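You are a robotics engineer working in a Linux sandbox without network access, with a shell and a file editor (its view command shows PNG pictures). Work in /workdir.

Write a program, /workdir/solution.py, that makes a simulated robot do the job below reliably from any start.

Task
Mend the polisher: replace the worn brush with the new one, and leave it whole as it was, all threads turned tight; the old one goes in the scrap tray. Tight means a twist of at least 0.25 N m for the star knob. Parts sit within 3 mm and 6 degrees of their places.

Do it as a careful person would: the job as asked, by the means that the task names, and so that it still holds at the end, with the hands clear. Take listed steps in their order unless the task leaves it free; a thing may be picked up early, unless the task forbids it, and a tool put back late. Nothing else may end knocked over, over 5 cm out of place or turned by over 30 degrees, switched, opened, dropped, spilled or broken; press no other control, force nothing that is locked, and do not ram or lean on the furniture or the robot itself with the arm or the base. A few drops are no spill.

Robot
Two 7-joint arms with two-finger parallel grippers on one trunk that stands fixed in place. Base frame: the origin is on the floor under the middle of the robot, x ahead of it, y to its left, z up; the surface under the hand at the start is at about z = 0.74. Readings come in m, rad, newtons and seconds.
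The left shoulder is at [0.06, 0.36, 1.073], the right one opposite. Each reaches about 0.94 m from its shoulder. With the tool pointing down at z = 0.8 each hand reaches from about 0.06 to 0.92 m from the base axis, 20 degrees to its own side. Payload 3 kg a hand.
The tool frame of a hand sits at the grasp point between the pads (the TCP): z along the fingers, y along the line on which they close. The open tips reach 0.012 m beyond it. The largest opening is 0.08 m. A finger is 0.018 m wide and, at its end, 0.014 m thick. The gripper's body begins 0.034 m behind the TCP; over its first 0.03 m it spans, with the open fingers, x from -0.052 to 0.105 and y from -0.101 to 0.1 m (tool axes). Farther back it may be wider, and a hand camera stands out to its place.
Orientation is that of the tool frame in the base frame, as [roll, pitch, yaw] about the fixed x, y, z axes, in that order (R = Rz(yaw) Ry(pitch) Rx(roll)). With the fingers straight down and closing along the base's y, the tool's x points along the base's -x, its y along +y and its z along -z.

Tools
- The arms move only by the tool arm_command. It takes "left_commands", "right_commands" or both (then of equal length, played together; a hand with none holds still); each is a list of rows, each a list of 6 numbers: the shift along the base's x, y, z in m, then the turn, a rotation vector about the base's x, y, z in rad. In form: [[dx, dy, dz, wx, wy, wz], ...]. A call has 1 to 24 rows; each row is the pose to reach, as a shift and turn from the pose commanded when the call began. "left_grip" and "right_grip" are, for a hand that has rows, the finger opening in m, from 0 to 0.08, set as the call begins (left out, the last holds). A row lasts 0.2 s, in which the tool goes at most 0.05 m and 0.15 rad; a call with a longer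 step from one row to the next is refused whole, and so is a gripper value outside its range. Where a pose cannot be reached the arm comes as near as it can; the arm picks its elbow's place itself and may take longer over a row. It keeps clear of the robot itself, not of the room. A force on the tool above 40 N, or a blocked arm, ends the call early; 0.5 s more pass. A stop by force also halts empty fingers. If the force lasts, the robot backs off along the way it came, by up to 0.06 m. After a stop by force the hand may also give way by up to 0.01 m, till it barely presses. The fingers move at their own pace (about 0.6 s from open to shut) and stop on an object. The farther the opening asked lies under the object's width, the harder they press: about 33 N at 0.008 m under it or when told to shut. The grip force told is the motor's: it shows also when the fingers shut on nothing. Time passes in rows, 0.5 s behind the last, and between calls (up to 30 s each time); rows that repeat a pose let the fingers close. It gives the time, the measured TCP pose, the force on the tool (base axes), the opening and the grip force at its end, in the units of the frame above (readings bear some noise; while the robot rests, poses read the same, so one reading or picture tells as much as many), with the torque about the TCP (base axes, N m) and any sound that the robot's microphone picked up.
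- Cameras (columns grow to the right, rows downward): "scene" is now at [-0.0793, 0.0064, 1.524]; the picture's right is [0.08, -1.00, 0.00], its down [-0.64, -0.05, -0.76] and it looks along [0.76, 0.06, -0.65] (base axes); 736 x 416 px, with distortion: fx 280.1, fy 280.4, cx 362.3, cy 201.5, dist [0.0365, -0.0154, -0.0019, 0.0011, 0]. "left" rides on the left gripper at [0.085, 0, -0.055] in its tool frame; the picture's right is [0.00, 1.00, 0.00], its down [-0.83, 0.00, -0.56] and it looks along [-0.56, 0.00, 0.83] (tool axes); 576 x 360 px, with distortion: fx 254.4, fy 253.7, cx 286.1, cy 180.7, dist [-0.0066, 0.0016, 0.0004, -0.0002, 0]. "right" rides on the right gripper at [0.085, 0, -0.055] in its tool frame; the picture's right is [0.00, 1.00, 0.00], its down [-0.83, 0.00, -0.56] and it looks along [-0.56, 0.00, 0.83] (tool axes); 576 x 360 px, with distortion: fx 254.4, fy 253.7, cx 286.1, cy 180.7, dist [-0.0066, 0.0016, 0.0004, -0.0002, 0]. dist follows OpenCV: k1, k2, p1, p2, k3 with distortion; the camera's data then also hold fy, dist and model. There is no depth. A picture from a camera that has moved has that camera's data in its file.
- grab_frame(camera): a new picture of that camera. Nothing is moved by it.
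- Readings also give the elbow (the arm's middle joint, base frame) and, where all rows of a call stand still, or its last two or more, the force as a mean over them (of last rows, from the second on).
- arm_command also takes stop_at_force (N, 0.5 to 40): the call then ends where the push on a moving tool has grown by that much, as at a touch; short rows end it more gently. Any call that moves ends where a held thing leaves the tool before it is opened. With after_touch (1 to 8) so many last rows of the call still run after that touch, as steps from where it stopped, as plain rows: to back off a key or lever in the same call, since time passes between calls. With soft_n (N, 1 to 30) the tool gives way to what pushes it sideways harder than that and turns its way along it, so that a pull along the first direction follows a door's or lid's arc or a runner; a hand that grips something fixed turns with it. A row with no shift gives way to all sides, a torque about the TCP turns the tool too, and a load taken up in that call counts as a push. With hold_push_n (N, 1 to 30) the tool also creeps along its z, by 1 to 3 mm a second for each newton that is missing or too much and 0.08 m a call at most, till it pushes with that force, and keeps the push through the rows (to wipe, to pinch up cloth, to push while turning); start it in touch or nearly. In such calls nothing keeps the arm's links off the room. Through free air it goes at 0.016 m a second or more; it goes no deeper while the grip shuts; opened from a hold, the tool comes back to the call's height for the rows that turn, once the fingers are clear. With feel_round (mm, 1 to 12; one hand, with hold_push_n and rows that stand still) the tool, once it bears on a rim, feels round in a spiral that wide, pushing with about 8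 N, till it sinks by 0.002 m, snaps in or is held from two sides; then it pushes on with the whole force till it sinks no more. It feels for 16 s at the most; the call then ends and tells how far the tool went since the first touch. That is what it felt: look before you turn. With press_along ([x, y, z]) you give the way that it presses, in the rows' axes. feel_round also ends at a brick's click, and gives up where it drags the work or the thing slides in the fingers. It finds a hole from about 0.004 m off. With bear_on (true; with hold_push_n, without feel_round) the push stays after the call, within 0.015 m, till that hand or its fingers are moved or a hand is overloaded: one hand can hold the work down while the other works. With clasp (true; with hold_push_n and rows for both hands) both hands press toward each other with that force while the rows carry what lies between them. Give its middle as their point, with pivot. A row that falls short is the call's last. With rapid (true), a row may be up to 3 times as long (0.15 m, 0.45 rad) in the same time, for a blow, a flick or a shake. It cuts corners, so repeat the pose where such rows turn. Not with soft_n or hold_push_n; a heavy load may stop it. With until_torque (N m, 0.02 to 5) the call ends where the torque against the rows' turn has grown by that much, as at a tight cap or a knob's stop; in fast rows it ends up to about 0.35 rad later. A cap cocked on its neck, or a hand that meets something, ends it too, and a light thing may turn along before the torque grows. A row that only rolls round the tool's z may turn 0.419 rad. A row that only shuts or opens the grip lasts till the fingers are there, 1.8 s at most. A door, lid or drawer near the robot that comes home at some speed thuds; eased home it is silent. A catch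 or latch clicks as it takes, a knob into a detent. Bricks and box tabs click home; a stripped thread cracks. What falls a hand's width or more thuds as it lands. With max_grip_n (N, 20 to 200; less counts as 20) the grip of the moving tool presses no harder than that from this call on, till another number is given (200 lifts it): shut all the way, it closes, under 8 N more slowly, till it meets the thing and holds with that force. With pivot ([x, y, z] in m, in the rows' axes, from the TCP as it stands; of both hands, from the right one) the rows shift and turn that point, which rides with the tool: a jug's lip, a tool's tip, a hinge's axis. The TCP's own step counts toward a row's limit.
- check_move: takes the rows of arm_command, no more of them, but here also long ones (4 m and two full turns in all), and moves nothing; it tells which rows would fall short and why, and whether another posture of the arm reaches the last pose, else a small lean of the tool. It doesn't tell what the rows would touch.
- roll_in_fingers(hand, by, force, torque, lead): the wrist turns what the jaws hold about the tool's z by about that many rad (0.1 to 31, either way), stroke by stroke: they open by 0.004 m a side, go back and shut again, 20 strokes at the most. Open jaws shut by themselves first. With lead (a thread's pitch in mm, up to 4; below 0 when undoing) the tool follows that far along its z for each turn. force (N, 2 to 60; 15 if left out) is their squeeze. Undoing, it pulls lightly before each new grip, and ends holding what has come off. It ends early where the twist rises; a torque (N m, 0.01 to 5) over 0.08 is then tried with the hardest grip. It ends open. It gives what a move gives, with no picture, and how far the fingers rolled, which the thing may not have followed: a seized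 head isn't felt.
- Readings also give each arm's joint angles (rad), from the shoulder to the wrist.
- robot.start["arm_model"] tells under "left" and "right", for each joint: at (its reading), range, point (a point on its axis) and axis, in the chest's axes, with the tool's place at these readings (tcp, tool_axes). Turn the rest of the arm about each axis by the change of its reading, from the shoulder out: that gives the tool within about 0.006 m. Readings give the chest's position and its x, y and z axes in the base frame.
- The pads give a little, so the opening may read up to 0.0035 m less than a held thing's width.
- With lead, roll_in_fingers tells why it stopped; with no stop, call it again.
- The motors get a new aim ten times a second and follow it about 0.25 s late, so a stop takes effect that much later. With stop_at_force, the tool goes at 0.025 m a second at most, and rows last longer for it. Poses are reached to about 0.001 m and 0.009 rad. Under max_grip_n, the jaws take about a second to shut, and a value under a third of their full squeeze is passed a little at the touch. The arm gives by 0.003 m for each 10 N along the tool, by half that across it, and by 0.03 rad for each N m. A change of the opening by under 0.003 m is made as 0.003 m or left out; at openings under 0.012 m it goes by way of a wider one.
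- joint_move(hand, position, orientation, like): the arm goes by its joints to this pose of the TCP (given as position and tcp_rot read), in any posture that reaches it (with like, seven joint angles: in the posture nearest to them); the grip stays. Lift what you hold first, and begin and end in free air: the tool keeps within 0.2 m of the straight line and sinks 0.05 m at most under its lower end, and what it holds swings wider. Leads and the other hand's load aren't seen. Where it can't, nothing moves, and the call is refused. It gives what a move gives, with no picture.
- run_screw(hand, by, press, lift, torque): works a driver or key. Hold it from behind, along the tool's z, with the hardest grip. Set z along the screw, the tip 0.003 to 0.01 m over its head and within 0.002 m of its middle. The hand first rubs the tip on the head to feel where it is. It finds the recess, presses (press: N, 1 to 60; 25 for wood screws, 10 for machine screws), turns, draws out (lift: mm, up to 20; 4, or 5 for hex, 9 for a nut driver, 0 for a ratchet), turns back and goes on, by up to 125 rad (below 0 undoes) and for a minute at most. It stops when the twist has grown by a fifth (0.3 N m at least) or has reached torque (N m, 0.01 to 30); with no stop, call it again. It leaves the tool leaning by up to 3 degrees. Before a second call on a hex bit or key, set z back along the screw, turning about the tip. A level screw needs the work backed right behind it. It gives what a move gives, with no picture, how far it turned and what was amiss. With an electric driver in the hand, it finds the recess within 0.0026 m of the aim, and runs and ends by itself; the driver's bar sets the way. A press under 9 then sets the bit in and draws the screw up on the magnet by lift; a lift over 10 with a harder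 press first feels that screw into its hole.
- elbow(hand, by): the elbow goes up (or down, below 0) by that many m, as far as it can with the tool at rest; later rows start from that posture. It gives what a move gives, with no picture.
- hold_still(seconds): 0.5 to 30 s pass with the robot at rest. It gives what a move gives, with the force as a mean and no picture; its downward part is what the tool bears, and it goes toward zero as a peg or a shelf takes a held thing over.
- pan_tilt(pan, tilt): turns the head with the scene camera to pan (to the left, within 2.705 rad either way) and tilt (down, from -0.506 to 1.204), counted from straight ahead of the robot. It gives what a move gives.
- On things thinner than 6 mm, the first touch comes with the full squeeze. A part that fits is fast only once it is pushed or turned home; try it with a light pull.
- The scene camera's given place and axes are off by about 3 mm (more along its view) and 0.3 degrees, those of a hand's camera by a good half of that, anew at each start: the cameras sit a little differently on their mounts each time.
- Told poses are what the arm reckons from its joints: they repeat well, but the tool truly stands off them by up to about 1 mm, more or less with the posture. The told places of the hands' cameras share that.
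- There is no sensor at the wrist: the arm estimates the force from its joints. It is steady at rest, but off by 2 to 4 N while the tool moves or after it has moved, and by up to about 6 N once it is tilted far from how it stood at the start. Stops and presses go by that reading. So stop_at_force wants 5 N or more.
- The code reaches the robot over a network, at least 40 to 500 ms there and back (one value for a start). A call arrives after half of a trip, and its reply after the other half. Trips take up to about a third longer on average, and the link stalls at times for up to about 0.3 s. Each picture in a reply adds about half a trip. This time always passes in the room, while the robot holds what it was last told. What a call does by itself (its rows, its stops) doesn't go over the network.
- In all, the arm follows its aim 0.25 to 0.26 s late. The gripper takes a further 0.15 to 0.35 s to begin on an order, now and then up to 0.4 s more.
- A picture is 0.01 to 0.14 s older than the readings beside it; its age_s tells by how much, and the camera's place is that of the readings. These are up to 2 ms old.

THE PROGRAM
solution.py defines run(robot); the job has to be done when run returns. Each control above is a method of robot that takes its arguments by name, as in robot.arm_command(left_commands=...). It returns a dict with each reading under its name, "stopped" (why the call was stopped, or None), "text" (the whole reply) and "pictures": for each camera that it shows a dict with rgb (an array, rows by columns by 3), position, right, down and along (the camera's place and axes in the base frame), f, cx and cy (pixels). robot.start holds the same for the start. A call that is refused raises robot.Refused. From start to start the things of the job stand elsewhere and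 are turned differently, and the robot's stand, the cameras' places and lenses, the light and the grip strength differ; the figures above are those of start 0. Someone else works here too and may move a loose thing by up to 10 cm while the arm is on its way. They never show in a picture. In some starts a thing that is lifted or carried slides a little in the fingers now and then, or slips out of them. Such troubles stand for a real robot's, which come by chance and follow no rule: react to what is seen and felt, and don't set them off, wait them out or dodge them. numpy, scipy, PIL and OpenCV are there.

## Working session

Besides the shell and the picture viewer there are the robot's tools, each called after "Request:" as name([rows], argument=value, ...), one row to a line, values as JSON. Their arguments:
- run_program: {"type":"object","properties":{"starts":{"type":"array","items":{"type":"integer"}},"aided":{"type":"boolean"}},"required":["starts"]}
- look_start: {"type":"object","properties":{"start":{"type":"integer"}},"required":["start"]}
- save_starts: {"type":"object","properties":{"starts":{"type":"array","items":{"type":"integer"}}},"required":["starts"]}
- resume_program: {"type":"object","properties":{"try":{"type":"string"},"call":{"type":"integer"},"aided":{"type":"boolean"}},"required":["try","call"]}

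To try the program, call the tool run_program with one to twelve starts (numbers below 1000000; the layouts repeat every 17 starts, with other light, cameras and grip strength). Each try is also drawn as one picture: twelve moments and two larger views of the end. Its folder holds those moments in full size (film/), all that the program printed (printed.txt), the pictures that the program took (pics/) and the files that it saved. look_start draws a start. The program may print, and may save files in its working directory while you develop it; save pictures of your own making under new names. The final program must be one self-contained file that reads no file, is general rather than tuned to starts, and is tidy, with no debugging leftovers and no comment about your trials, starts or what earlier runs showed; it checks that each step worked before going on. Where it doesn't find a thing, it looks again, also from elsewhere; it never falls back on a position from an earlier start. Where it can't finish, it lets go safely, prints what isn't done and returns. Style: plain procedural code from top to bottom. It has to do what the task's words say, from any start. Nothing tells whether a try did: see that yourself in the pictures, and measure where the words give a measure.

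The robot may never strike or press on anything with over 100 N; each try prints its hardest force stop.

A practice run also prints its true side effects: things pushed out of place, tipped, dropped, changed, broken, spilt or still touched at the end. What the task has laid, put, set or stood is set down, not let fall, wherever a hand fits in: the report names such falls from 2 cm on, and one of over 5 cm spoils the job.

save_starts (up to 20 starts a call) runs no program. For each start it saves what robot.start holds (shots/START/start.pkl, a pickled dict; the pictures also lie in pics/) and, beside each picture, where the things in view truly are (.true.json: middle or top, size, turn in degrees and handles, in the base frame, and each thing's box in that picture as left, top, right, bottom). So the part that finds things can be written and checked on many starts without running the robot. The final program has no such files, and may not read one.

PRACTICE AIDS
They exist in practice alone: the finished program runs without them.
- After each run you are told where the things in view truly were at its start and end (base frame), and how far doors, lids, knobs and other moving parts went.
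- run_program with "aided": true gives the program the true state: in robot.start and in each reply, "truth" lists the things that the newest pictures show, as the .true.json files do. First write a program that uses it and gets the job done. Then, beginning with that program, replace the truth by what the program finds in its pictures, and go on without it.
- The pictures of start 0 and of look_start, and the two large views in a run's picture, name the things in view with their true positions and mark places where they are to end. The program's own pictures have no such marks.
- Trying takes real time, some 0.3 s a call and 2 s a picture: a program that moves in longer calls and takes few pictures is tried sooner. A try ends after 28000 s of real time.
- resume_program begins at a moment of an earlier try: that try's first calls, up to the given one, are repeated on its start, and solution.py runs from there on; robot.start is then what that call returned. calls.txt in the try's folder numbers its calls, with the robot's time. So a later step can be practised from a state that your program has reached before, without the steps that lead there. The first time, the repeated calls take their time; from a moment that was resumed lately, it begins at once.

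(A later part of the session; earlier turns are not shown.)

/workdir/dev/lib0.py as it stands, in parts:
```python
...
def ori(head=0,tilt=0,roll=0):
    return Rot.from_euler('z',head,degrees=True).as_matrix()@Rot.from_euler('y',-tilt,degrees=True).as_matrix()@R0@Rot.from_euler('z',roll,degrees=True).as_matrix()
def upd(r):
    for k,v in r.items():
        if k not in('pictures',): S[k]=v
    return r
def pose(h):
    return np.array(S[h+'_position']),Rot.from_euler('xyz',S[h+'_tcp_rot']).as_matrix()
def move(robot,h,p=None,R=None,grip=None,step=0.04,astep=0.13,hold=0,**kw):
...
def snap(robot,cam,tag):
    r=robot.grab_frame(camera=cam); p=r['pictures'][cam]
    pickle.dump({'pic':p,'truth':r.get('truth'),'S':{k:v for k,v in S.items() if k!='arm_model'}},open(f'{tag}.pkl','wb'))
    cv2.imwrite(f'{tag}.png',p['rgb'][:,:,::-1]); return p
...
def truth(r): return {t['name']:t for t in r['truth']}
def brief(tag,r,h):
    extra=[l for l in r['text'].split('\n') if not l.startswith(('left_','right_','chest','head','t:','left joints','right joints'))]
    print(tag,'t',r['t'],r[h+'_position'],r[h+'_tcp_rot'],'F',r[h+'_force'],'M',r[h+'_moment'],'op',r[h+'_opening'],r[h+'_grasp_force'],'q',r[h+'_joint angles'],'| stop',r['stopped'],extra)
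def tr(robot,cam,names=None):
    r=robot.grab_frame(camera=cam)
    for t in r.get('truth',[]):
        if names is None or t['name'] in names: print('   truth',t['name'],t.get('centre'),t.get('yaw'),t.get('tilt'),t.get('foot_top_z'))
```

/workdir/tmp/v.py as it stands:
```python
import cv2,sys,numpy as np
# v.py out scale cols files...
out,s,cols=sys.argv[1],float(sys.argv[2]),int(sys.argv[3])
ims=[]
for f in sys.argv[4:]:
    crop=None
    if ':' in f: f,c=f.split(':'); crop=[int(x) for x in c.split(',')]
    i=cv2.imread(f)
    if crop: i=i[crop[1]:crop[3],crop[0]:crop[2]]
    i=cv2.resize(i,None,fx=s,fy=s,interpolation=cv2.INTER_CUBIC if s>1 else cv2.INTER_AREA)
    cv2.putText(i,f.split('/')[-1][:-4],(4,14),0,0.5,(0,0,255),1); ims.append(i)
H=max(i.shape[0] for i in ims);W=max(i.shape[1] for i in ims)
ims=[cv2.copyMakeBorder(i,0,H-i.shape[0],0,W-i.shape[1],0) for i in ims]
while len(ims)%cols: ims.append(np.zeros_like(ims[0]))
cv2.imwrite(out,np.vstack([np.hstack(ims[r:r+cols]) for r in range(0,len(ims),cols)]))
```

View /workdir/tmp/a.png

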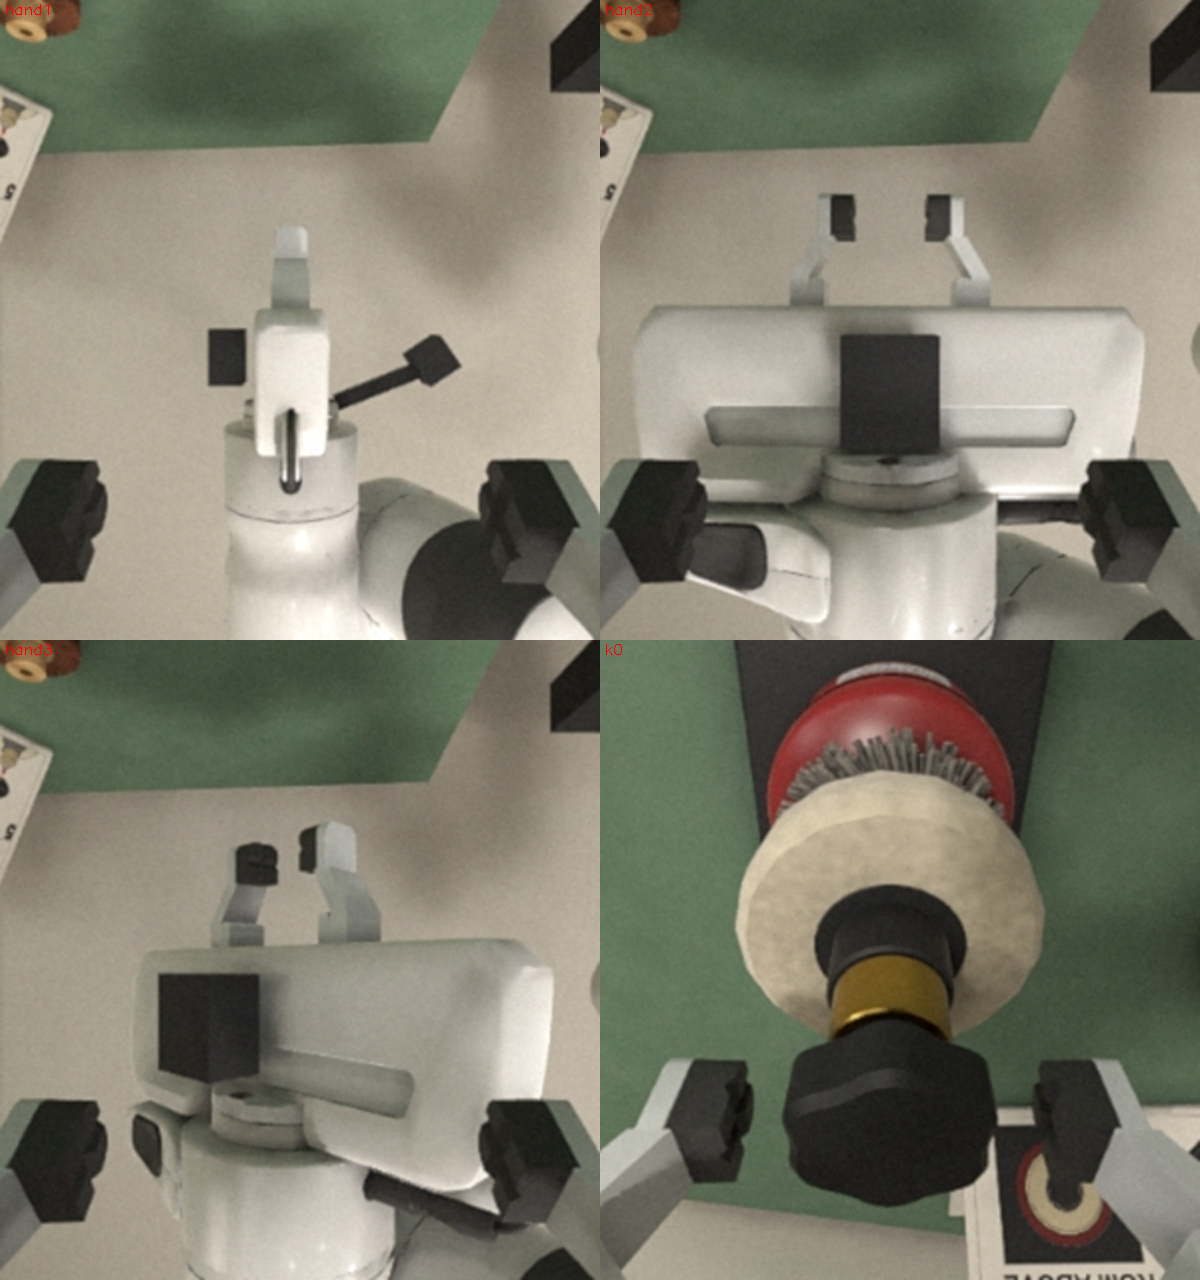

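```bash
cd /workdir; cat > dev/kin.py <<'E'
import numpy as np,pickle,json
from scipy.spatial.transform import Rotation as Rot
from scipy.optimize import least_squares
exec(open('/workdir/dev/lib0.py').read())
D=pickle.load(open('/workdir/shots/0/start.pkl','rb'))
M=D['arm_model']; CH=np.array(D['chest position'])
def rod(a,t):
    K=np.array([[0,-a[2],a[1]],[a[2],0,-a[0]],[-a[1],a[0],0]]); return np.eye(3)+np.sin(t)*K+(1-np.cos(t))*K@K
def fk(h,q):
    m=M[h]; R=np.eye(3); t=CH.copy(); P=[];A=[]
    for i in range(7):
        a=np.array(m['axis'][i]); a=a/np.linalg.norm(a); p=np.array(m['point'][i])
        P.append(R@p+t); A.append(R@a)
        Q=rod(a,q[i]-m['at'][i]); t=t+R@(p-Q@p); R=R@Q
    return R@np.array(m['tcp'])+t, R@np.array(m['tool_axes']).T,np.array(P),np.array(A)
def ik(h,p,R,q0,it=60):
    lo,hi=np.array(M[h]['range']).T; q=np.array(q0,float)
    for k in range(it):
        x,Q,P,A=fk(h,q); e=np.r_[p-x,0.3*Rot.from_matrix(R@Q.T).as_rotvec()]
        if np.linalg.norm(e)<2e-4: break
        J=np.vstack([np.cross(A,x-P).T,0.3*A.T])
        dq=J.T@np.linalg.solve(J@J.T+1e-4*np.eye(6),e)
        dq*=min(1,0.4/np.abs(dq).max())
        q=np.clip(q+dq,lo+0.03,hi-0.03); q[3]=max(q[3],0.47)
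    return q,np.linalg.norm(e)
def layout(i):
    T={}
    for c in ['scene','left','right']:
        for t in json.load(open(f'/workdir/shots/{i}/pics/000_{c}.true.json'))['things']: T[t['name']]=t
    return np.array(T['upright shoe polisher']['centre'][:2]),np.array(T['new brush']['centre'][:2]),np.array(T['shine scrap']['top'][:2])
E
cat > tmp/r1.py <<'E'
exec(open('dev/kin.py').read())
np.set_printoptions(precision=2,suppress=True,linewidth=150)
def rad(h,xy): 
    d=xy-np.array([0.06,0.36 if h=='left' else -0.36]); return np.degrees(np.arctan2(d[1],d[0])),np.linalg.norm(d)
for i in range(17):
    c,b,t=layout(i)
    print(i,'pol L%.3f R%.3f'%(rad('left',c)[1],rad('right',c)[1]),'brush L%.3f R%.3f'%(rad('left',b)[1],rad('right',b)[1]),'tray L%.3f R%.3f'%(rad('left',t)[1],rad('right',t)[1]), 'pb %.3f pt %.3f'%(np.linalg.norm(c-b),np.linalg.norm(c-t)))
h='right'
for r,z in [(0.5,0.78),(0.65,0.78),(0.8,0.78),(0.87,0.787),(0.89,0.787),(0.65,0.88),(0.65,1.02),(0.8,0.88),(0.8,1.02),(0.89,0.88),(0.89,1.02)]:
  for dh in [-30,0,30]:
    p=np.array([0.06+r,-0.36,z])
    q,e=ik(h,p,ori(dh,48,180),[0,0.5,0,1.6,0,0.3,-3.0])
    print(r,z,dh,q,'%.4f'%e)
E
python3 tmp/r1.py
```

```text
0 pol L0.749 R0.748 brush L0.676 R0.927 tray L1.014 R0.781 pb 0.281 pt 0.314
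1 pol L0.735 R0.682 brush L0.676 R0.816 tray L0.942 R0.663 pb 0.200 pt 0.264
2 pol L0.654 R0.636 brush L0.591 R0.822 tray L0.944 R0.789 pb 0.245 pt 0.290
3 pol L0.710 R0.799 brush L0.623 R0.895 tray L1.019 R0.842 pb 0.198 pt 0.365
4 pol L0.768 R0.770 brush L0.710 R0.986 tray L1.015 R0.857 pb 0.324 pt 0.264
5 pol L0.833 R0.680 brush L0.692 R0.706 tray L1.034 R0.705 pb 0.181 pt 0.243
6 pol L0.770 R0.874 brush L0.767 R1.006 tray L1.031 R0.888 pb 0.178 pt 0.340
7 pol L0.791 R0.793 brush L0.706 R0.892 tray L0.881 R0.668 pb 0.205 pt 0.236
8 pol L0.765 R0.729 brush L0.609 R0.807 tray L1.064 R0.872 pb 0.242 pt 0.307
9 pol L0.733 R0.701 brush L0.647 R0.854 tray L1.016 R0.859 pb 0.247 pt 0.284
10 pol L0.733 R0.695 brush L0.756 R0.884 tray L1.027 R0.732 pb 0.213 pt 0.342
11 pol L0.659 R0.673 brush L0.606 R0.829 tray L0.905 R0.710 pb 0.211 pt 0.268
12 pol L0.661 R0.820 brush L0.736 R0.724 tray L0.905 R0.679 pb 0.176 pt 0.414
13 pol L0.623 R0.718 brush L0.749 R1.001 tray L0.793 R0.685 pb 0.287 pt 0.213
14 pol L0.826 R0.722 brush L0.724 R0.797 tray L0.904 R0.612 pb 0.189 pt 0.207
15 pol L0.885 R0.741 brush L0.799 R0.846 tray L1.005 R0.657 pb 0.217 pt 0.245
16 pol L0.855 R0.679 brush L0.814 R0.814 tray L0.945 R0.586 pb 0.201 pt 0.207
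0.5 0.78 -30 [ 1.1   1.   -0.82  2.59  0.2  -0.55 -2.1 ] 0.0257
0.5 0.78 0 [ 0.02  0.69 -0.02  2.66 -0.01 -0.55 -3.13] 0.1883
0.5 0.78 30 [-0.79  0.82  0.47  2.54 -0.58 -0.55 -3.62] 0.0636
0.65 0.78 -30 [ 0.85  1.07 -0.77  2.11  0.21 -0.35 -2.26] 0.0000
0.65 0.78 0 [ 0.02  0.85 -0.02  2.13 -0.02 -0.55 -3.11] 0.0483
0.65 0.78 30 [-0.77  1.02  0.61  2.07 -0.57 -0.37 -3.62] 0.0002
0.8 0.78 -30 [ 0.58  1.26 -0.73  1.47  0.07 -0.01 -2.18] 0.0000
0.8 0.78 0 [ 0.01  1.11 -0.02  1.5  -0.05 -0.3  -3.08] 0.0000
0.8 0.78 30 [-0.67  1.36  0.8   1.41 -0.69  0.04 -3.62] 0.0002
0.87 0.787 -30 [ 0.38  1.42 -0.67  0.97 -0.    0.24 -2.16] 0.0000
0.87 0.787 0 [-0.01  1.32  0.    1.04 -0.05 -0.05 -3.1 ] 0.0001
0.87 0.787 30 [-0.57  1.7   1.21  0.88 -1.06  0.4  -3.62] 0.0170
0.89 0.787 -30 [ 0.27  1.55 -0.66  0.65 -0.01  0.38 -2.17] 0.0001
0.89 0.787 0 [-0.01  1.44  0.02  0.79 -0.05  0.07 -3.11] 0.0000
0.89 0.787 30 [-0.43  1.7   1.33  0.64 -1.01  0.49 -3.62] 0.0847
0.65 0.88 -30 [ 0.97  0.84 -0.94  2.23 -0.   -0.24 -2.19] 0.0000
0.65 0.88 0 [ 0.03  0.57 -0.04  2.26 -0.03 -0.53 -3.1 ] 0.0000
0.65 0.88 30 [-0.93  0.81  0.81  2.19 -0.49 -0.24 -3.62] 0.0001
0.65 1.02 -30 [ 1.15  0.48 -1.22  2.22 -0.61  0.04 -1.89] 0.0000
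0.65 1.02 0 [ 0.01  0.23 -0.02  2.31 -0.04 -0.23 -3.11] 0.0000
0.65 1.02 30 [-1.26  0.63  1.22  2.24 -0.36  0.02 -3.62] 0.0002
0.8 0.88 -30 [ 0.59  1.01 -0.73  1.59 -0.11  0.05 -2.16] 0.0000
0.8 0.88 0 [ 0.    0.87 -0.01  1.65 -0.05 -0.21 -3.09] 0.0001
0.8 0.88 30 [-0.72  1.13  0.83  1.56 -0.55  0.09 -3.62] 0.0002
0.8 1.02 -30 [ 0.56  0.71 -0.67  1.62 -0.32  0.25 -2.17] 0.0000
0.8 1.02 0 [-0.01  0.6   0.01  1.7  -0.04  0.   -3.11] 0.0000
0.8 1.02 30 [-0.8   0.9   0.96  1.61 -0.41  0.26 -3.62] 0.0002
0.89 0.88 -30 [ 0.33  1.26 -0.58  0.96 -0.11  0.35 -2.21] 0.0000
0.89 0.88 0 [-0.01  1.16  0.01  1.06 -0.05  0.08 -3.11] 0.0000
0.89 0.88 30 [-0.55  1.55  1.17  0.89 -0.92  0.48 -3.62] 0.0025
0.89 1.02 -30 [ 0.32  1.01 -0.5   1.02 -0.18  0.49 -2.31] 0.0001
0.89 1.02 0 [-0.02  0.91  0.02  1.16 -0.04  0.24 -3.12] 0.0000
0.89 1.02 30 [-0.56  1.23  1.04  0.99 -0.62  0.56 -3.62] 0.0005
```

```bash
cd /workdir; cat > dev/e3.py <<'E'
def rows_to(h,way):
    p0,Ra=pose(h)
    return [list(np.r_[np.array(p)-p0,Rot.from_matrix(R@Ra.T).as_rotvec()]) for p,R in way]
def eul(R): return list(Rot.from_matrix(R).as_euler('xyz'))
def run(robot):
    upd(robot.start)
    h='right'
    r=upd(robot.joint_move(hand=h,position=[0.7,-0.4,1.1],orientation=eul(ori(-10,48,180)),like=[0.3,0.3,-0.3,2.1,-0.3,0.1,-2.6])); brief('jm',r,h)
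    first=True
    for rr,z in [(0.5,0.783),(0.55,0.783),(0.6,0.783),(0.65,0.783),(0.7,0.783),(0.8,0.783),(0.87,0.787),(0.89,0.787),(0.91,0.787),(0.6,0.88),(0.8,0.88),(0.89,0.88)]:
        s=''
        for dh in [-75,-60,-45,-30,-15,0,15,30]:
            a=np.radians(10); p=np.array([0.06+rr*np.cos(a),-0.36+rr*np.sin(a),z]); R=ori(10+dh,48,180)
            r=robot.check_move(right_commands=rows_to(h,[([p[0],p[1],1.04],R),(p,R)]))
            if first or (rr==0.91 and dh==0): print(r); first=False
            s+=' %d:%s'%(dh,r['text'][:28].replace('\n',' '))
        print(rr,z,s)
    for p,R in [([0.7,-0.45,0.9],ori(-10,48,180)),([0.7,-0.45,0.8],ori(-10,48,180)),([0.7,-0.45,0.8],ori(-40,48,180)),([0.6,-0.45,0.8],ori(-50,48,180)),([0.6,-0.45,1.0],ori(-50,48,180)),([0.7,-0.2,1.0],ori(10,48,180)),([0.7,-0.1,1.0],ori(20,48,180))]:
        r=move(robot,h,p,R,hold=1); brief('m',r,h)
E
cat dev/lib0.py dev/e3.py > solution.py
```

```text
(no output)
```

Request:
run_program(starts=[0])

```text
start 0: the program ran to its end; ended at 54 s after 104 calls; force stops 0; side effects: none; picture: runs/004_start0/film.png
truly, at the start (base frame, m): upright shoe polisher middle [0.716, -0.001, 0.851], turned -71.0 degrees; new brush middle [0.731, 0.28, 0.763], turned 139.0 degrees; wool buff middle [0.716, -0.001, 0.909], turned -71.0 degrees; brass collar middle [0.716, -0.001, 0.941], turned -71.0 degrees; star knob middle [0.716, -0.001, 0.961], turned -71.0 degrees; worn brush middle [0.716, -0.001, 0.863], turned -71.0 degrees; shine scrap top [0.838, -0.29, 0.744], turned -67.0 degrees
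truly, at the end (base frame, m): upright shoe polisher middle [0.716, -0.001, 0.851], turned -71.0 degrees; new brush middle [0.731, 0.28, 0.763], turned 139.0 degrees; wool buff middle [0.716, -0.001, 0.909], turned -71.0 degrees; brass collar middle [0.716, -0.001, 0.941], turned -71.0 degrees; star knob middle [0.716, -0.001, 0.961], turned -71.0 degrees; worn brush middle [0.716, -0.001, 0.863], turned -71.0 degrees; shine scrap top [0.838, -0.29, 0.744], turned -67.0 degrees; scrap tray middle [0.838, -0.29, 0.755], turned -67.0 degrees
hand would fall short': 'row 2 (row 2: the arm is stretched; short by 0.033 m and 0.0 rad; no clear posture reaches the last pose from here)', 'pictures': {}}
0.91 0.787  -75:right hand would fall short: -60:right hand would fall short: -45:right hand would fall short: -30:right hand would fall short: -15:right hand would fall short: 0:right hand would fall short: 15:right hand would fall short: 30:right hand would fall short:
0.6 0.88  -75:every row is in reach -60:every row is in reach -45:every row is in reach -30:every row is in reach -15:every row is in reach 0:right hand would fall short: 15:every row is in reach 30:every row is in reach
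0.8 0.88  -75:every row is in reach -60:every row is in reach -45:every row is in reach -30:every row is in reach -15:every row is in reach 0:every row is in reach 15:every row is in reach 30:every row is in reach
0.89 0.88  -75:right hand would fall short: -60:right hand would fall short: -45:every row is in reach -30:every row is in reach -15:every row is in reach 0:every row is in reach 15:every row is in reach 30:every row is in reach
m t 41.7 [0.7001, -0.4499, 0.9001] [3.14, -0.839, -0.169] F [-0.8, 0.5, 2.3] M [-0.09, 0.29, 0.05] op 0.08 0.0 q [0.447, 0.658, -0.749, 2.229, -0.569, -0.565, -2.33] | stop None []
m t 43.2 [0.7006, -0.45, 0.8517] [3.141, -0.836, -0.171] F [-0.7, 0.0, 3.5] M [-0.01, 0.35, 0.09] op 0.08 0.0 q [-0.045, 0.649, -0.096, 2.236, -0.003, -0.578, -3.063] | stop None ['right hand out of reach, approached as far as the arm can: row 2 (row 2: joint 6 at its end (1 is at the shoulder); short by 0.018 m and 0.0 rad)']
m t 45.3 [0.7, -0.4502, 0.8001] [-3.138, -0.832, -0.703] F [-2.8, 1.4, 2.8] M [-0.03, 0.08, 0.2] op 0.08 0.2 q [0.609, 0.955, -0.543, 2.037, 0.902, -0.353, -2.998] | stop None []
m t 47.0 [0.5999, -0.4496, 0.8005] [-3.136, -0.84, -0.878] F [-2.8, 2.1, 2.1] M [0.03, -0.05, 0.1] op 0.08 0.0 q [0.759, 0.88, -0.555, 2.292, 1.115, -0.431, -2.955] | stop None []
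m t 49.0 [0.6001, -0.4498, 0.9995] [3.136, -0.836, -0.868] F [-1.7, 2.0, 3.3] M [0.01, 0.06, -0.04] op 0.08 0.1 q [1.51, 0.969, -1.452, 2.459, 1.056, 0.215, -2.93] | stop None []
m t 52.0 [0.6996, -0.2009, 1.0006] [-3.138, -0.844, 0.173] F [0.2, -1.4, 1.0] M [0.03, 0.17, 0.16] op 0.08 0.1 q [0.461, 0.3, -0.183, 2.278, 0.171, -0.274, -3.19] | stop None []
m t 53.7 [0.7004, -0.0995, 0.999] [3.14, -0.831, 0.346] F [-1.4, -1.5, 0.8] M [0.09, 0.06, 0.05] op 0.08 0.0 q [0.517, 0.367, -0.117, 2.159, 0.091, -0.213, -3.157] | stop None []
```

```bash
cd /workdir; cut -c1-700 runs/004*/printed.txt
```

```text
jm t 4.5 [0.6999, -0.4001, 1.1] [3.138, -0.839, -0.175] F [-2.4, 0.1, 1.6] M [-0.03, 0.3, 0.07] op 0.08 0.1 q [0.41, 0.059, -0.56, 2.253, -0.668, 0.0, -2.433] | stop None []
{'stopped': None, 'text': 'every row is in reach', 'every row is in reach': '', 'pictures': {}}
0.5 0.783  -75:every row is in reach -60:every row is in reach -45:every row is in reach -30:every row is in reach -15:every row is in reach 0:every row is in reach 15:right hand would fall short: 30:every row is in reach
0.55 0.783  -75:every row is in reach -60:every row is in reach -45:every row is in reach -30:every row is in reach -15:every row is in reach 0:every row is in reach 15:right hand would fall short: 30:every row is in reach
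0.6 0.783  -75:every row is in reach -60:every row is in reach -45:every row is in reach -30:every row is in reach -15:every row is in reach 0:right hand would fall short: 15:every row is in reach 30:every row is in reach
0.65 0.783  -75:every row is in reach -60:every row is in reach -45:every row is in reach -30:every row is in reach -15:every row is in reach 0:every row is in reach 15:every row is in reach 30:every row is in reach
0.7 0.783  -75:every row is in reach -60:every row is in reach -45:every row is in reach -30:every row is in reach -15:every row is in reach 0:every row is in reach 15:every row is in reach 30:every row is in reach
0.8 0.783  -75:every row is in reach -60:every row is in reach -45:every row is in reach -30:every row is in reach -15:every row is in reach 0:every row is in reach 15:every row is in reach 30:every row is in reach
0.87 0.787  -75:right hand would fall short: -60:right hand would fall short: -45:every row is in reach -30:every row is in reach -15:every row is in reach 0:every row is in reach 15:every row is in reach 30:every row is in reach
0.89 0.787  -75:right hand would fall short: -60:right hand would fall short: -45:right hand would fall short: -30:every row is in reach -15:every row is in reach 0:every row is in reach 15:every row is in reach 30:right hand would fall short:
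{'stopped': None, 'text': 'right hand would fall short: row 2 (row 2: the arm is stretched; short by 0.033 m and 0.0 rad; no clear posture reaches the last pose from here)', 'right hand would fall short': 'row 2 (row 2: the arm is stretched; short by 0.033 m and 0.0 rad; no clear posture reaches the last pose from here)', 'pictures': {}}
0.91 0.787  -75:right hand would fall short: -60:right hand would fall short: -45:right hand would fall short: -30:right hand would fall short: -15:right hand would fall short: 0:right hand would fall short: 15:right hand would fall short: 30:right hand would fall short:
0.6 0.88  -75:every row is in reach -60:every row is in reach -45:every row is in reach -30:every row is in reach -15:every row is in reach 0:right hand would fall short: 15:every row is in reach 30:every row is in reach
0.8 0.88  -75:every row is in reach -60:every row is in reach -45:every row is in reach -30:every row is in reach -15:every row is in reach 0:every row is in reach 15:every row is in reach 30:every row is in reach
0.89 0.88  -75:right hand would fall short: -60:right hand would fall short: -45:every row is in reach -30:every row is in reach -15:every row is in reach 0:every row is in reach 15:every row is in reach 30:every row is in reach
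m t 41.7 [0.7001, -0.4499, 0.9001] [3.14, -0.839, -0.169] F [-0.8, 0.5, 2.3] M [-0.09, 0.29, 0.05] op 0.08 0.0 q [0.447, 0.658, -0.749, 2.229, -0.569, -0.565, -2.33] | stop None []
m t 43.2 [0.7006, -0.45, 0.8517] [3.141, -0.836, -0.171] F [-0.7, 0.0, 3.5] M [-0.01, 0.35, 0.09] op 0.08 0.0 q [-0.045, 0.649, -0.096, 2.236, -0.003, -0.578, -3.063] | stop None ['right hand out of reach, approached as far as the arm can: row 2 (row 2: joint 6 at its end (1 is at the shoulder); short by 0.018 m and 0.0 rad)']
m t 45.3 [0.7, -0.4502, 0.8001] [-3.138, -0.832, -0.703] F [-2.8, 1.4, 2.8] M [-0.03, 0.08, 0.2] op 0.08 0.2 q [0.609, 0.955, -0.543, 2.037, 0.902, -0.353, -2.998] | stop None []
m t 47.0 [0.5999, -0.4496, 0.8005] [-3.136, -0.84, -0.878] F [-2.8, 2.1, 2.1] M [0.03, -0.05, 0.1] op 0.08 0.0 q [0.759, 0.88, -0.555, 2.292, 1.115, -0.431, -2.955] | stop None []
m t 49.0 [0.6001, -0.4498, 0.9995] [3.136, -0.836, -0.868] F [-1.7, 2.0, 3.3] M [0.01, 0.06, -0.04] op 0.08 0.1 q [1.51, 0.969, -1.452, 2.459, 1.056, 0.215, -2.93] | stop None []
m t 52.0 [0.6996, -0.2009, 1.0006] [-3.138, -0.844, 0.173] F [0.2, -1.4, 1.0] M [0.03, 0.17, 0.16] op 0.08 0.1 q [0.461, 0.3, -0.183, 2.278, 0.171, -0.274, -3.19] | stop None []
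m t 53.7 [0.7004, -0.0995, 0.999] [3.14, -0.831, 0.346] F [-1.4, -1.5, 0.8] M [0.09, 0.06, 0.05] op 0.08 0.0 q [0.517, 0.367, -0.117, 2.159, 0.091, -0.213, -3.157] | stop None []
```

```bash
cd /workdir; cat >> dev/lib0.py <<'E'
def eul(R): return list(Rot.from_matrix(R).as_euler('xyz'))
def grip(robot,h,w,n=1,**kw):
    return upd(robot.arm_command(**{h+'_commands':[[0]*6]*n,h+'_grip':w},**kw))
def up(robot,h,dz,**kw):
    return move(robot,h,pose(h)[0]+[0,0,dz],**kw)
E
cat > dev/e4.py <<'E'
def run(robot):
    upd(robot.start)
    T=truth(robot.start); h='right'
    c=np.array(T['upright shoe polisher']['centre'])
    R=ori(20,0); r=move(robot,'right',[c[0]-0.15,c[1]-0.1,1.05],R)
    r=move(robot,'right',[c[0],c[1],1.01],R,grip=0.06)
    r=move(robot,'right',[c[0],c[1],0.968],R,step=0.02,hold=1); brief('at',r,'right')
    for i in range(4):
        r=upd(robot.roll_in_fingers(hand='right',by=-31,lead=-1.5)); brief('roll',r,'right')
        tr(robot,'right',['star knob'])
        if r['right_grasp_force']>5: break
    snap(robot,'right','k1')
    r=up(robot,h,0.02,step=0.01,hold=1); brief('up',r,h)
    snap(robot,'right','k2'); tr(robot,h,['star knob'])
E
cat dev/lib0.py dev/e4.py > solution.py
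```

```text
(no output)
```

Request:
run_program(starts=[0], aided=true)

```text
start 0: the program ran to its end; ended at 197 s after 13 calls; force stops 0; side effects: shine knob is still touched; picture: runs/005_start0/film.png
truly, at the start (base frame, m): upright shoe polisher middle [0.716, -0.001, 0.851], turned -71.0 degrees; new brush middle [0.731, 0.28, 0.763], turned 139.0 degrees; wool buff middle [0.716, -0.001, 0.909], turned -71.0 degrees; brass collar middle [0.716, -0.001, 0.941], turned -71.0 degrees; star knob middle [0.716, -0.001, 0.961], turned -71.0 degrees; worn brush middle [0.716, -0.001, 0.863], turned -71.0 degrees; shine scrap top [0.838, -0.29, 0.744], turned -67.0 degrees
truly, at the end (base frame, m): upright shoe polisher middle [0.716, -0.001, 0.851], turned -71.0 degrees; new brush middle [0.731, 0.28, 0.763], turned 139.0 degrees; wool buff middle [0.716, -0.001, 0.909], turned -71.0 degrees; brass collar middle [0.716, -0.001, 0.941], turned -71.0 degrees; star knob middle [0.716, -0.001, 0.996], turned -41.0 degrees; worn brush middle [0.716, -0.001, 0.863], turned -71.0 degrees; shine scrap top [0.838, -0.29, 0.744], turned -67.0 degrees; scrap tray middle [0.838, -0.29, 0.755], turned -67.0 degrees
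at t 5.2 [0.7158, -0.0011, 0.9683] [3.139, 0.002, -2.791] F [-0.5, -1.1, 1.2] M [0.18, -0.1, 0.02] op 0.06 0.0 q [0.354, 0.75, 0.215, 1.236, -0.155, 1.169, 0.223] | stop None []
roll t 76.8 [0.7169, -0.0022, 0.9722] [-3.133, 0.007, 1.052] F [-0.9, -0.5, 0.2] M [0.07, -0.07, -0.02] op 0.0605 0.1 q [0.065, 0.869, 0.695, 1.187, -0.531, 1.274, -3.459] | stop None ['fingers rolled: -16.406', 'strokes: 6']
   truth star knob [0.716, -0.001, 0.965] 149.0 0 [0.954, 0.977]
roll t 143.6 [0.7167, -0.0024, 0.9753] [-3.141, 0.01, 0.887] F [-1.8, 0.9, -1.6] M [-0.09, -0.22, 0.02] op 0.0604 0.0 q [0.093, 0.846, 0.644, 1.189, -0.494, 1.267, -3.307] | stop None ['fingers rolled: -12.392', 'strokes: 5']
   truth star knob [0.716, -0.001, 0.968] 139.0 0 [0.957, 0.98]
roll t 192.9 [0.7171, -0.0024, 0.9825] [3.136, 0.014, 0.89] F [-0.8, 0.1, 0.5] M [0.02, -0.12, -0.05] op 0.0395 19.7 q [0.101, 0.84, 0.637, 1.176, -0.49, 1.283, -3.314] | stop it has come off its thread and is still held ['fingers rolled: -9.425', 'strokes: 4', 'stopped: it has come off its thread and is still held']
   truth star knob [0.716, -0.001, 0.975] -41.0 0 [0.964, 0.987]
up t 195.4 [0.7173, -0.0025, 1.0026] [3.136, 0.014, 0.89] F [1.0, 0.0, -1.9] M [0.08, 0.13, -0.13] op 0.0394 31.6 q [0.106, 0.826, 0.642, 1.147, -0.482, 1.323, -3.323] | stop None []
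   truth star knob [0.716, -0.001, 0.996] -41.0 0 [0.984, 1.007]
```

```bash
cd /workdir; ls runs; cat runs/005*/calls.txt
```

```text
002_start0
003_start0
004_start0
005_start0
1 1.7 s arm_command
2 3.6 s arm_command
3 5.2 s arm_command
4 76.8 s roll_in_fingers
5 77.2 s grab_frame
6 143.6 s roll_in_fingers
7 144.0 s grab_frame
8 192.9 s roll_in_fingers
9 193.3 s grab_frame
10 193.8 s grab_frame
11 195.4 s arm_command
12 195.7 s grab_frame
13 196.2 s grab_frame
```

```bash
cd /workdir; cat > dev/e5.py <<'E'
def run(robot):
    h='right'
    upd(robot.hold_still(seconds=0.5))
    c=np.array([0.7165,-0.0015])
    def at(xy,z): return [xy[0],xy[1],z]
    R=ori(29,0,180)
    r=move(robot,h,at(c,1.02),R,hold=1); snap(robot,h,'a1')
    kp=[0.47,-0.08]; cp=[0.47,-0.2]; bp=[0.58,-0.33]
    r=move(robot,h,at(kp,1.0),R); r=move(robot,h,at(kp,0.775),R,hold=1); snap(robot,h,'a2')
    r=move(robot,h,at(kp,0.75),R,step=0.003,stop_at_force=5); brief('touch',r,h)
    r=grip(robot,h,0.07); up(robot,h,0.05); snap(robot,h,'a3'); tr(robot,h,['star knob'])
    move(robot,h,at(kp,1.0),R); move(robot,h,at(c,1.0),R,hold=1); snap(robot,h,'a4')
    r=move(robot,h,at(c,0.946),R,step=0.02,hold=1,grip=0.05); snap(robot,h,'a5')
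    r=grip(robot,h,0.0); brief('collar',r,h); snap(robot,h,'a6')
    r=up(robot,h,0.04,step=0.01,hold=1); brief('collar up',r,h); snap(robot,h,'a7'); tr(robot,h,['brass collar'])
    r=move(robot,h,at(cp,0.99),R); r=move(robot,h,at(cp,0.77),R,hold=1)
    r=move(robot,h,at(cp,0.745),R,step=0.003,stop_at_force=5); brief('touch',r,h)
    r=grip(robot,h,0.06); up(robot,h,0.05); snap(robot,h,'a8'); tr(robot,h,['brass collar'])
    move(robot,h,at(cp,1.02),R)
    R=ori(40,48,180)
    r=move(robot,h,at(c,1.0),R,hold=1); brief('over',r,h); snap(robot,h,'a9')
    r=move(robot,h,at(c,0.929),R,step=0.02,hold=1); snap(robot,h,'a10')
    r=grip(robot,h,0.0); brief('buff',r,h); snap(robot,h,'a11')
    r=up(robot,h,0.09,step=0.01,hold=1); brief('buff up',r,h); snap(robot,h,'a12'); tr(robot,h,['wool buff'])
    r=move(robot,h,at(bp,1.02),R); r=move(robot,h,at(bp,0.80),R,hold=1); brief('b',r,h)
    r=move(robot,h,at(bp,0.775),R,step=0.003,stop_at_force=5); brief('touch',r,h)
    r=grip(robot,h,0.06); up(robot,h,0.05); snap(robot,h,'a13'); tr(robot,h,['wool buff'])
    move(robot,h,at(bp,1.02),R)
    r=move(robot,h,at(c,1.0),R,hold=1); brief('over',r,h); snap(robot,h,'a14')
    r=move(robot,h,at(c,0.883),R,step=0.02,hold=1); brief('down',r,h); snap(robot,h,'a15')
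    r=grip(robot,h,0.0); brief('worn',r,h); snap(robot,h,'a16')
    r=up(robot,h,0.135,step=0.01,hold=1); brief('worn up',r,h); snap(robot,h,'a17'); tr(robot,h,['worn brush'])
    tp=[0.838,-0.29]; R=ori(5,48,180)
    r=move(robot,h,at(tp,1.02),R);  snap(robot,h,'a18'); r=move(robot,h,at(tp,0.80),R,hold=1); brief('b',r,h)
    r=move(robot,h,at(tp,0.775),R,step=0.003,stop_at_force=5); brief('touch',r,h)
    r=grip(robot,h,0.06); up(robot,h,0.08); snap(robot,h,'a19'); tr(robot,h,['worn brush'])
    up(robot,h,0.15)
E
cat dev/lib0.py dev/e5.py > solution.py
```

```text
(no output)
```

Request:
resume_program(try="runs/005_start0", call=11, aided=true)

```text
start 0: the program ran to its end; ended at 291 s after 64 calls; force stops 0; side effects: none; picture: runs/006_start0/film.png
truly, at the start (base frame, m): upright shoe polisher middle [0.716, -0.001, 0.851], turned -71.0 degrees; new brush middle [0.731, 0.28, 0.763], turned 139.0 degrees; wool buff middle [0.716, -0.001, 0.909], turned -71.0 degrees; brass collar middle [0.716, -0.001, 0.941], turned -71.0 degrees; star knob middle [0.716, -0.001, 0.961], turned -71.0 degrees; worn brush middle [0.716, -0.001, 0.863], turned -71.0 degrees; shine scrap top [0.838, -0.29, 0.744], turned -67.0 degrees
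truly, at the end (base frame, m): upright shoe polisher middle [0.716, -0.001, 0.851], turned -71.0 degrees; new brush middle [0.731, 0.28, 0.763], turned 139.0 degrees; wool buff middle [0.58, -0.329, 0.763], turned -71.0 degrees; brass collar middle [0.47, -0.198, 0.749], turned -72.0 degrees; star knob middle [0.469, -0.079, 0.751], turned -64.0 degrees; worn brush middle [0.838, -0.288, 0.767], turned -104.0 degrees; shine scrap top [0.838, -0.29, 0.744], turned -67.0 degrees; scrap tray middle [0.838, -0.29, 0.755], turned -67.0 degrees
-3.52] | stop None []
STOP stopped in row 8 (right hand): the force on the tool changed by as much as was asked; the commanded pose now lies on the row's line, as far along as the tool got
touch t 257.4 [0.5806, -0.3298, 0.7837] [-3.14, -0.838, 0.7] F [-0.7, -1.9, 0.4] M [0.12, 0.19, 0.11] op 0.0304 33.5 q [-0.803, 0.859, 0.497, 2.417, -0.84, -0.559, -3.541] | stop stopped in row 8 (right hand): the force on the tool changed by as much as was asked; the commanded pose now lies on the row's line, as far along as the tool got ["stopped in row 8 (right hand): the force on the tool changed by as much as was asked; the commanded pose now lies on the row's line, as far along as the tool got"]
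   truth wool buff [0.58, -0.329, 0.763] -71.0 0 [0.74, 0.786]
over t 266.6 [0.7169, -0.0017, 0.9998] [3.14, -0.838, 0.698] F [0.0, -0.6, -0.5] M [0.09, 0.2, 0.08] op 0.0602 0.0 q [-0.169, 0.649, 0.627, 1.813, -1.051, 0.003, -2.585] | stop None []
down t 269.4 [0.7164, -0.0016, 0.8834] [-3.141, -0.84, 0.7] F [1.1, -1.1, 0.0] M [0.08, 0.16, 0.16] op 0.0602 0.0 q [0.37, 0.796, -0.056, 1.709, -1.052, -0.346, -2.337] | stop None []
worn t 271.4 [0.7169, -0.0024, 0.883] [-3.141, -0.84, 0.698] F [2.0, -3.3, 0.4] M [0.04, 0.23, 0.11] op 0.0302 32.8 q [0.368, 0.796, -0.054, 1.709, -1.054, -0.344, -2.337] | stop None []
worn up t 276.5 [0.716, -0.0011, 1.0175] [-3.14, -0.839, 0.696] F [-0.3, 0.2, -0.1] M [-0.03, 0.21, 0.08] op 0.0302 33.1 q [-0.246, 0.649, 0.728, 1.817, -1.056, 0.056, -2.606] | stop None []
   truth worn brush [0.715, 0.001, 0.998] -71.0 0 [0.975, 1.021]
b t 282.7 [0.8381, -0.2906, 0.8007] [3.133, -0.836, 0.091] F [-1.0, -0.7, 1.0] M [-0.05, 0.31, 0.11] op 0.0301 33.4 q [0.387, 1.14, -0.614, 1.44, -0.942, -0.429, -1.812] | stop None []
STOP stopped in row 7 (right hand): the force on the tool changed by as much as was asked; the commanded pose now lies on the row's line, as far along as the tool got
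touch t 285.0 [0.8383, -0.2899, 0.7876] [-3.141, -0.838, 0.086] F [-1.5, 0.4, 1.7] M [-0.07, 0.14, -0.01] op 0.0301 32.8 q [0.394, 1.18, -0.628, 1.422, -0.901, -0.447, -1.822] | stop stopped in row 7 (right hand): the force on the tool changed by as much as was asked; the commanded pose now lies on the row's line, as far along as the tool got ["stopped in row 7 (right hand): the force on the tool changed by as much as was asked; the commanded pose now lies on the row's line, as far along as the tool got"]
   truth worn brush [0.838, -0.288, 0.767] -104.0 0 [0.744, 0.79]
```

```bash
cd /workdir; cut -c1-260 runs/006*/printed.txt | head -20
```

```text
STOP stopped in row 8 (right hand): the force on the tool changed by as much as was asked; the commanded pose now lies on the row's line, as far along as the tool got
touch t 207.9 [0.4701, -0.0797, 0.7589] [3.138, 0.004, 0.503] F [-2.1, 0.2, 0.3] M [0.03, -0.3, 0.15] op 0.0394 32.0 q [0.068, 0.565, 0.436, 2.323, -0.672, 0.379, -2.562] | stop stopped in row 8 (right hand): the force on the tool changed by as much as was ask
   truth star knob [0.469, -0.079, 0.751] -64.0 0 [0.74, 0.763]
collar t 220.8 [0.716, -0.0024, 0.946] [3.138, 0.0, 0.508] F [-0.3, -1.1, 1.3] M [-0.05, -0.13, 0.02] op 0.027 32.8 q [0.093, 0.859, 0.621, 1.243, -0.497, 1.19, -2.92] | stop None []
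collar up t 223.5 [0.7155, -0.0018, 0.9864] [3.138, 0.0, 0.508] F [-2.4, 0.8, -1.8] M [-0.04, -0.24, 0.03] op 0.027 33.5 q [0.096, 0.822, 0.635, 1.199, -0.476, 1.264, -2.934] | stop None []
   truth brass collar [0.716, 0.0, 0.981] -72.0 0 [0.972, 0.99]
STOP stopped in row 7 (right hand): the force on the tool changed by as much as was asked; the commanded pose now lies on the row's line, as far along as the tool got
touch t 231.7 [0.4697, -0.1996, 0.7542] [3.138, 0.0, 0.508] F [0.1, 1.3, 2.1] M [-0.11, -0.01, 0.17] op 0.027 32.9 q [-0.145, 0.483, 0.38, 2.494, -0.752, 0.26, -2.719] | stop stopped in row 7 (right hand): the force on the tool changed by as much as was asked;
   truth brass collar [0.47, -0.198, 0.749] -72.0 0 [0.74, 0.758]
over t 240.7 [0.7165, -0.0009, 0.9992] [3.135, -0.833, 0.698] F [-0.7, -1.5, -0.8] M [0.1, 0.06, 0.08] op 0.06 0.0 q [0.021, 0.562, 0.461, 1.908, -0.415, -0.08, -3.091] | stop None []
buff t 245.5 [0.7171, -0.002, 0.9299] [-3.14, -0.84, 0.7] F [1.4, -2.1, 1.1] M [-0.02, 0.29, 0.03] op 0.0304 33.4 q [0.119, 0.688, 0.333, 1.883, -0.45, -0.211, -3.07] | stop None []
buff up t 249.0 [0.7165, -0.0019, 1.0199] [-3.138, -0.84, 0.698] F [-0.2, -1.6, -0.3] M [-0.04, 0.12, -0.06] op 0.0304 33.4 q [-0.07, 0.55, 0.553, 1.901, -0.485, -0.042, -3.051] | stop None []
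   truth wool buff [0.715, 0.0, 0.999] -71.0 0 [0.976, 1.022]
b t 255.0 [0.5798, -0.33, 0.8001] [3.138, -0.834, 0.703] F [0.5, -0.9, 1.1] M [0.0, 0.27, 0.11] op 0.0304 32.6 q [-0.833, 0.812, 0.529, 2.445, -0.845, -0.538, -3.52] | stop None []
STOP stopped in row 8 (right hand): the force on the tool changed by as much as was asked; the commanded pose now lies on the row's line, as far along as the tool got
touch t 257.4 [0.5806, -0.3298, 0.7837] [-3.14, -0.838, 0.7] F [-0.7, -1.9, 0.4] M [0.12, 0.19, 0.11] op 0.0304 33.5 q [-0.803, 0.859, 0.497, 2.417, -0.84, -0.559, -3.541] | stop stopped in row 8 (right hand): the force on the tool changed by as much as was as
   truth wool buff [0.58, -0.329, 0.763] -71.0 0 [0.74, 0.786]
over t 266.6 [0.7169, -0.0017, 0.9998] [3.14, -0.838, 0.698] F [0.0, -0.6, -0.5] M [0.09, 0.2, 0.08] op 0.0602 0.0 q [-0.169, 0.649, 0.627, 1.813, -1.051, 0.003, -2.585] | stop None []
down t 269.4 [0.7164, -0.0016, 0.8834] [-3.141, -0.84, 0.7] F [1.1, -1.1, 0.0] M [0.08, 0.16, 0.16] op 0.0602 0.0 q [0.37, 0.796, -0.056, 1.709, -1.052, -0.346, -2.337] | stop None []
worn t 271.4 [0.7169, -0.0024, 0.883] [-3.141, -0.84, 0.698] F [2.0, -3.3, 0.4] M [0.04, 0.23, 0.11] op 0.0302 32.8 q [0.368, 0.796, -0.054, 1.709, -1.054, -0.344, -2.337] | stop None []
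```

```bash
cd /workdir/runs/006_start0; python3 ../../tmp/v.py ../../tmp/a.png 1.6 4 $(for i in 1 2 3 4 6 7 8 9 11 12 13 14 15 16 17 19; do echo a$i.png:170,130,410,360; done)
```

```text
(no output)
```

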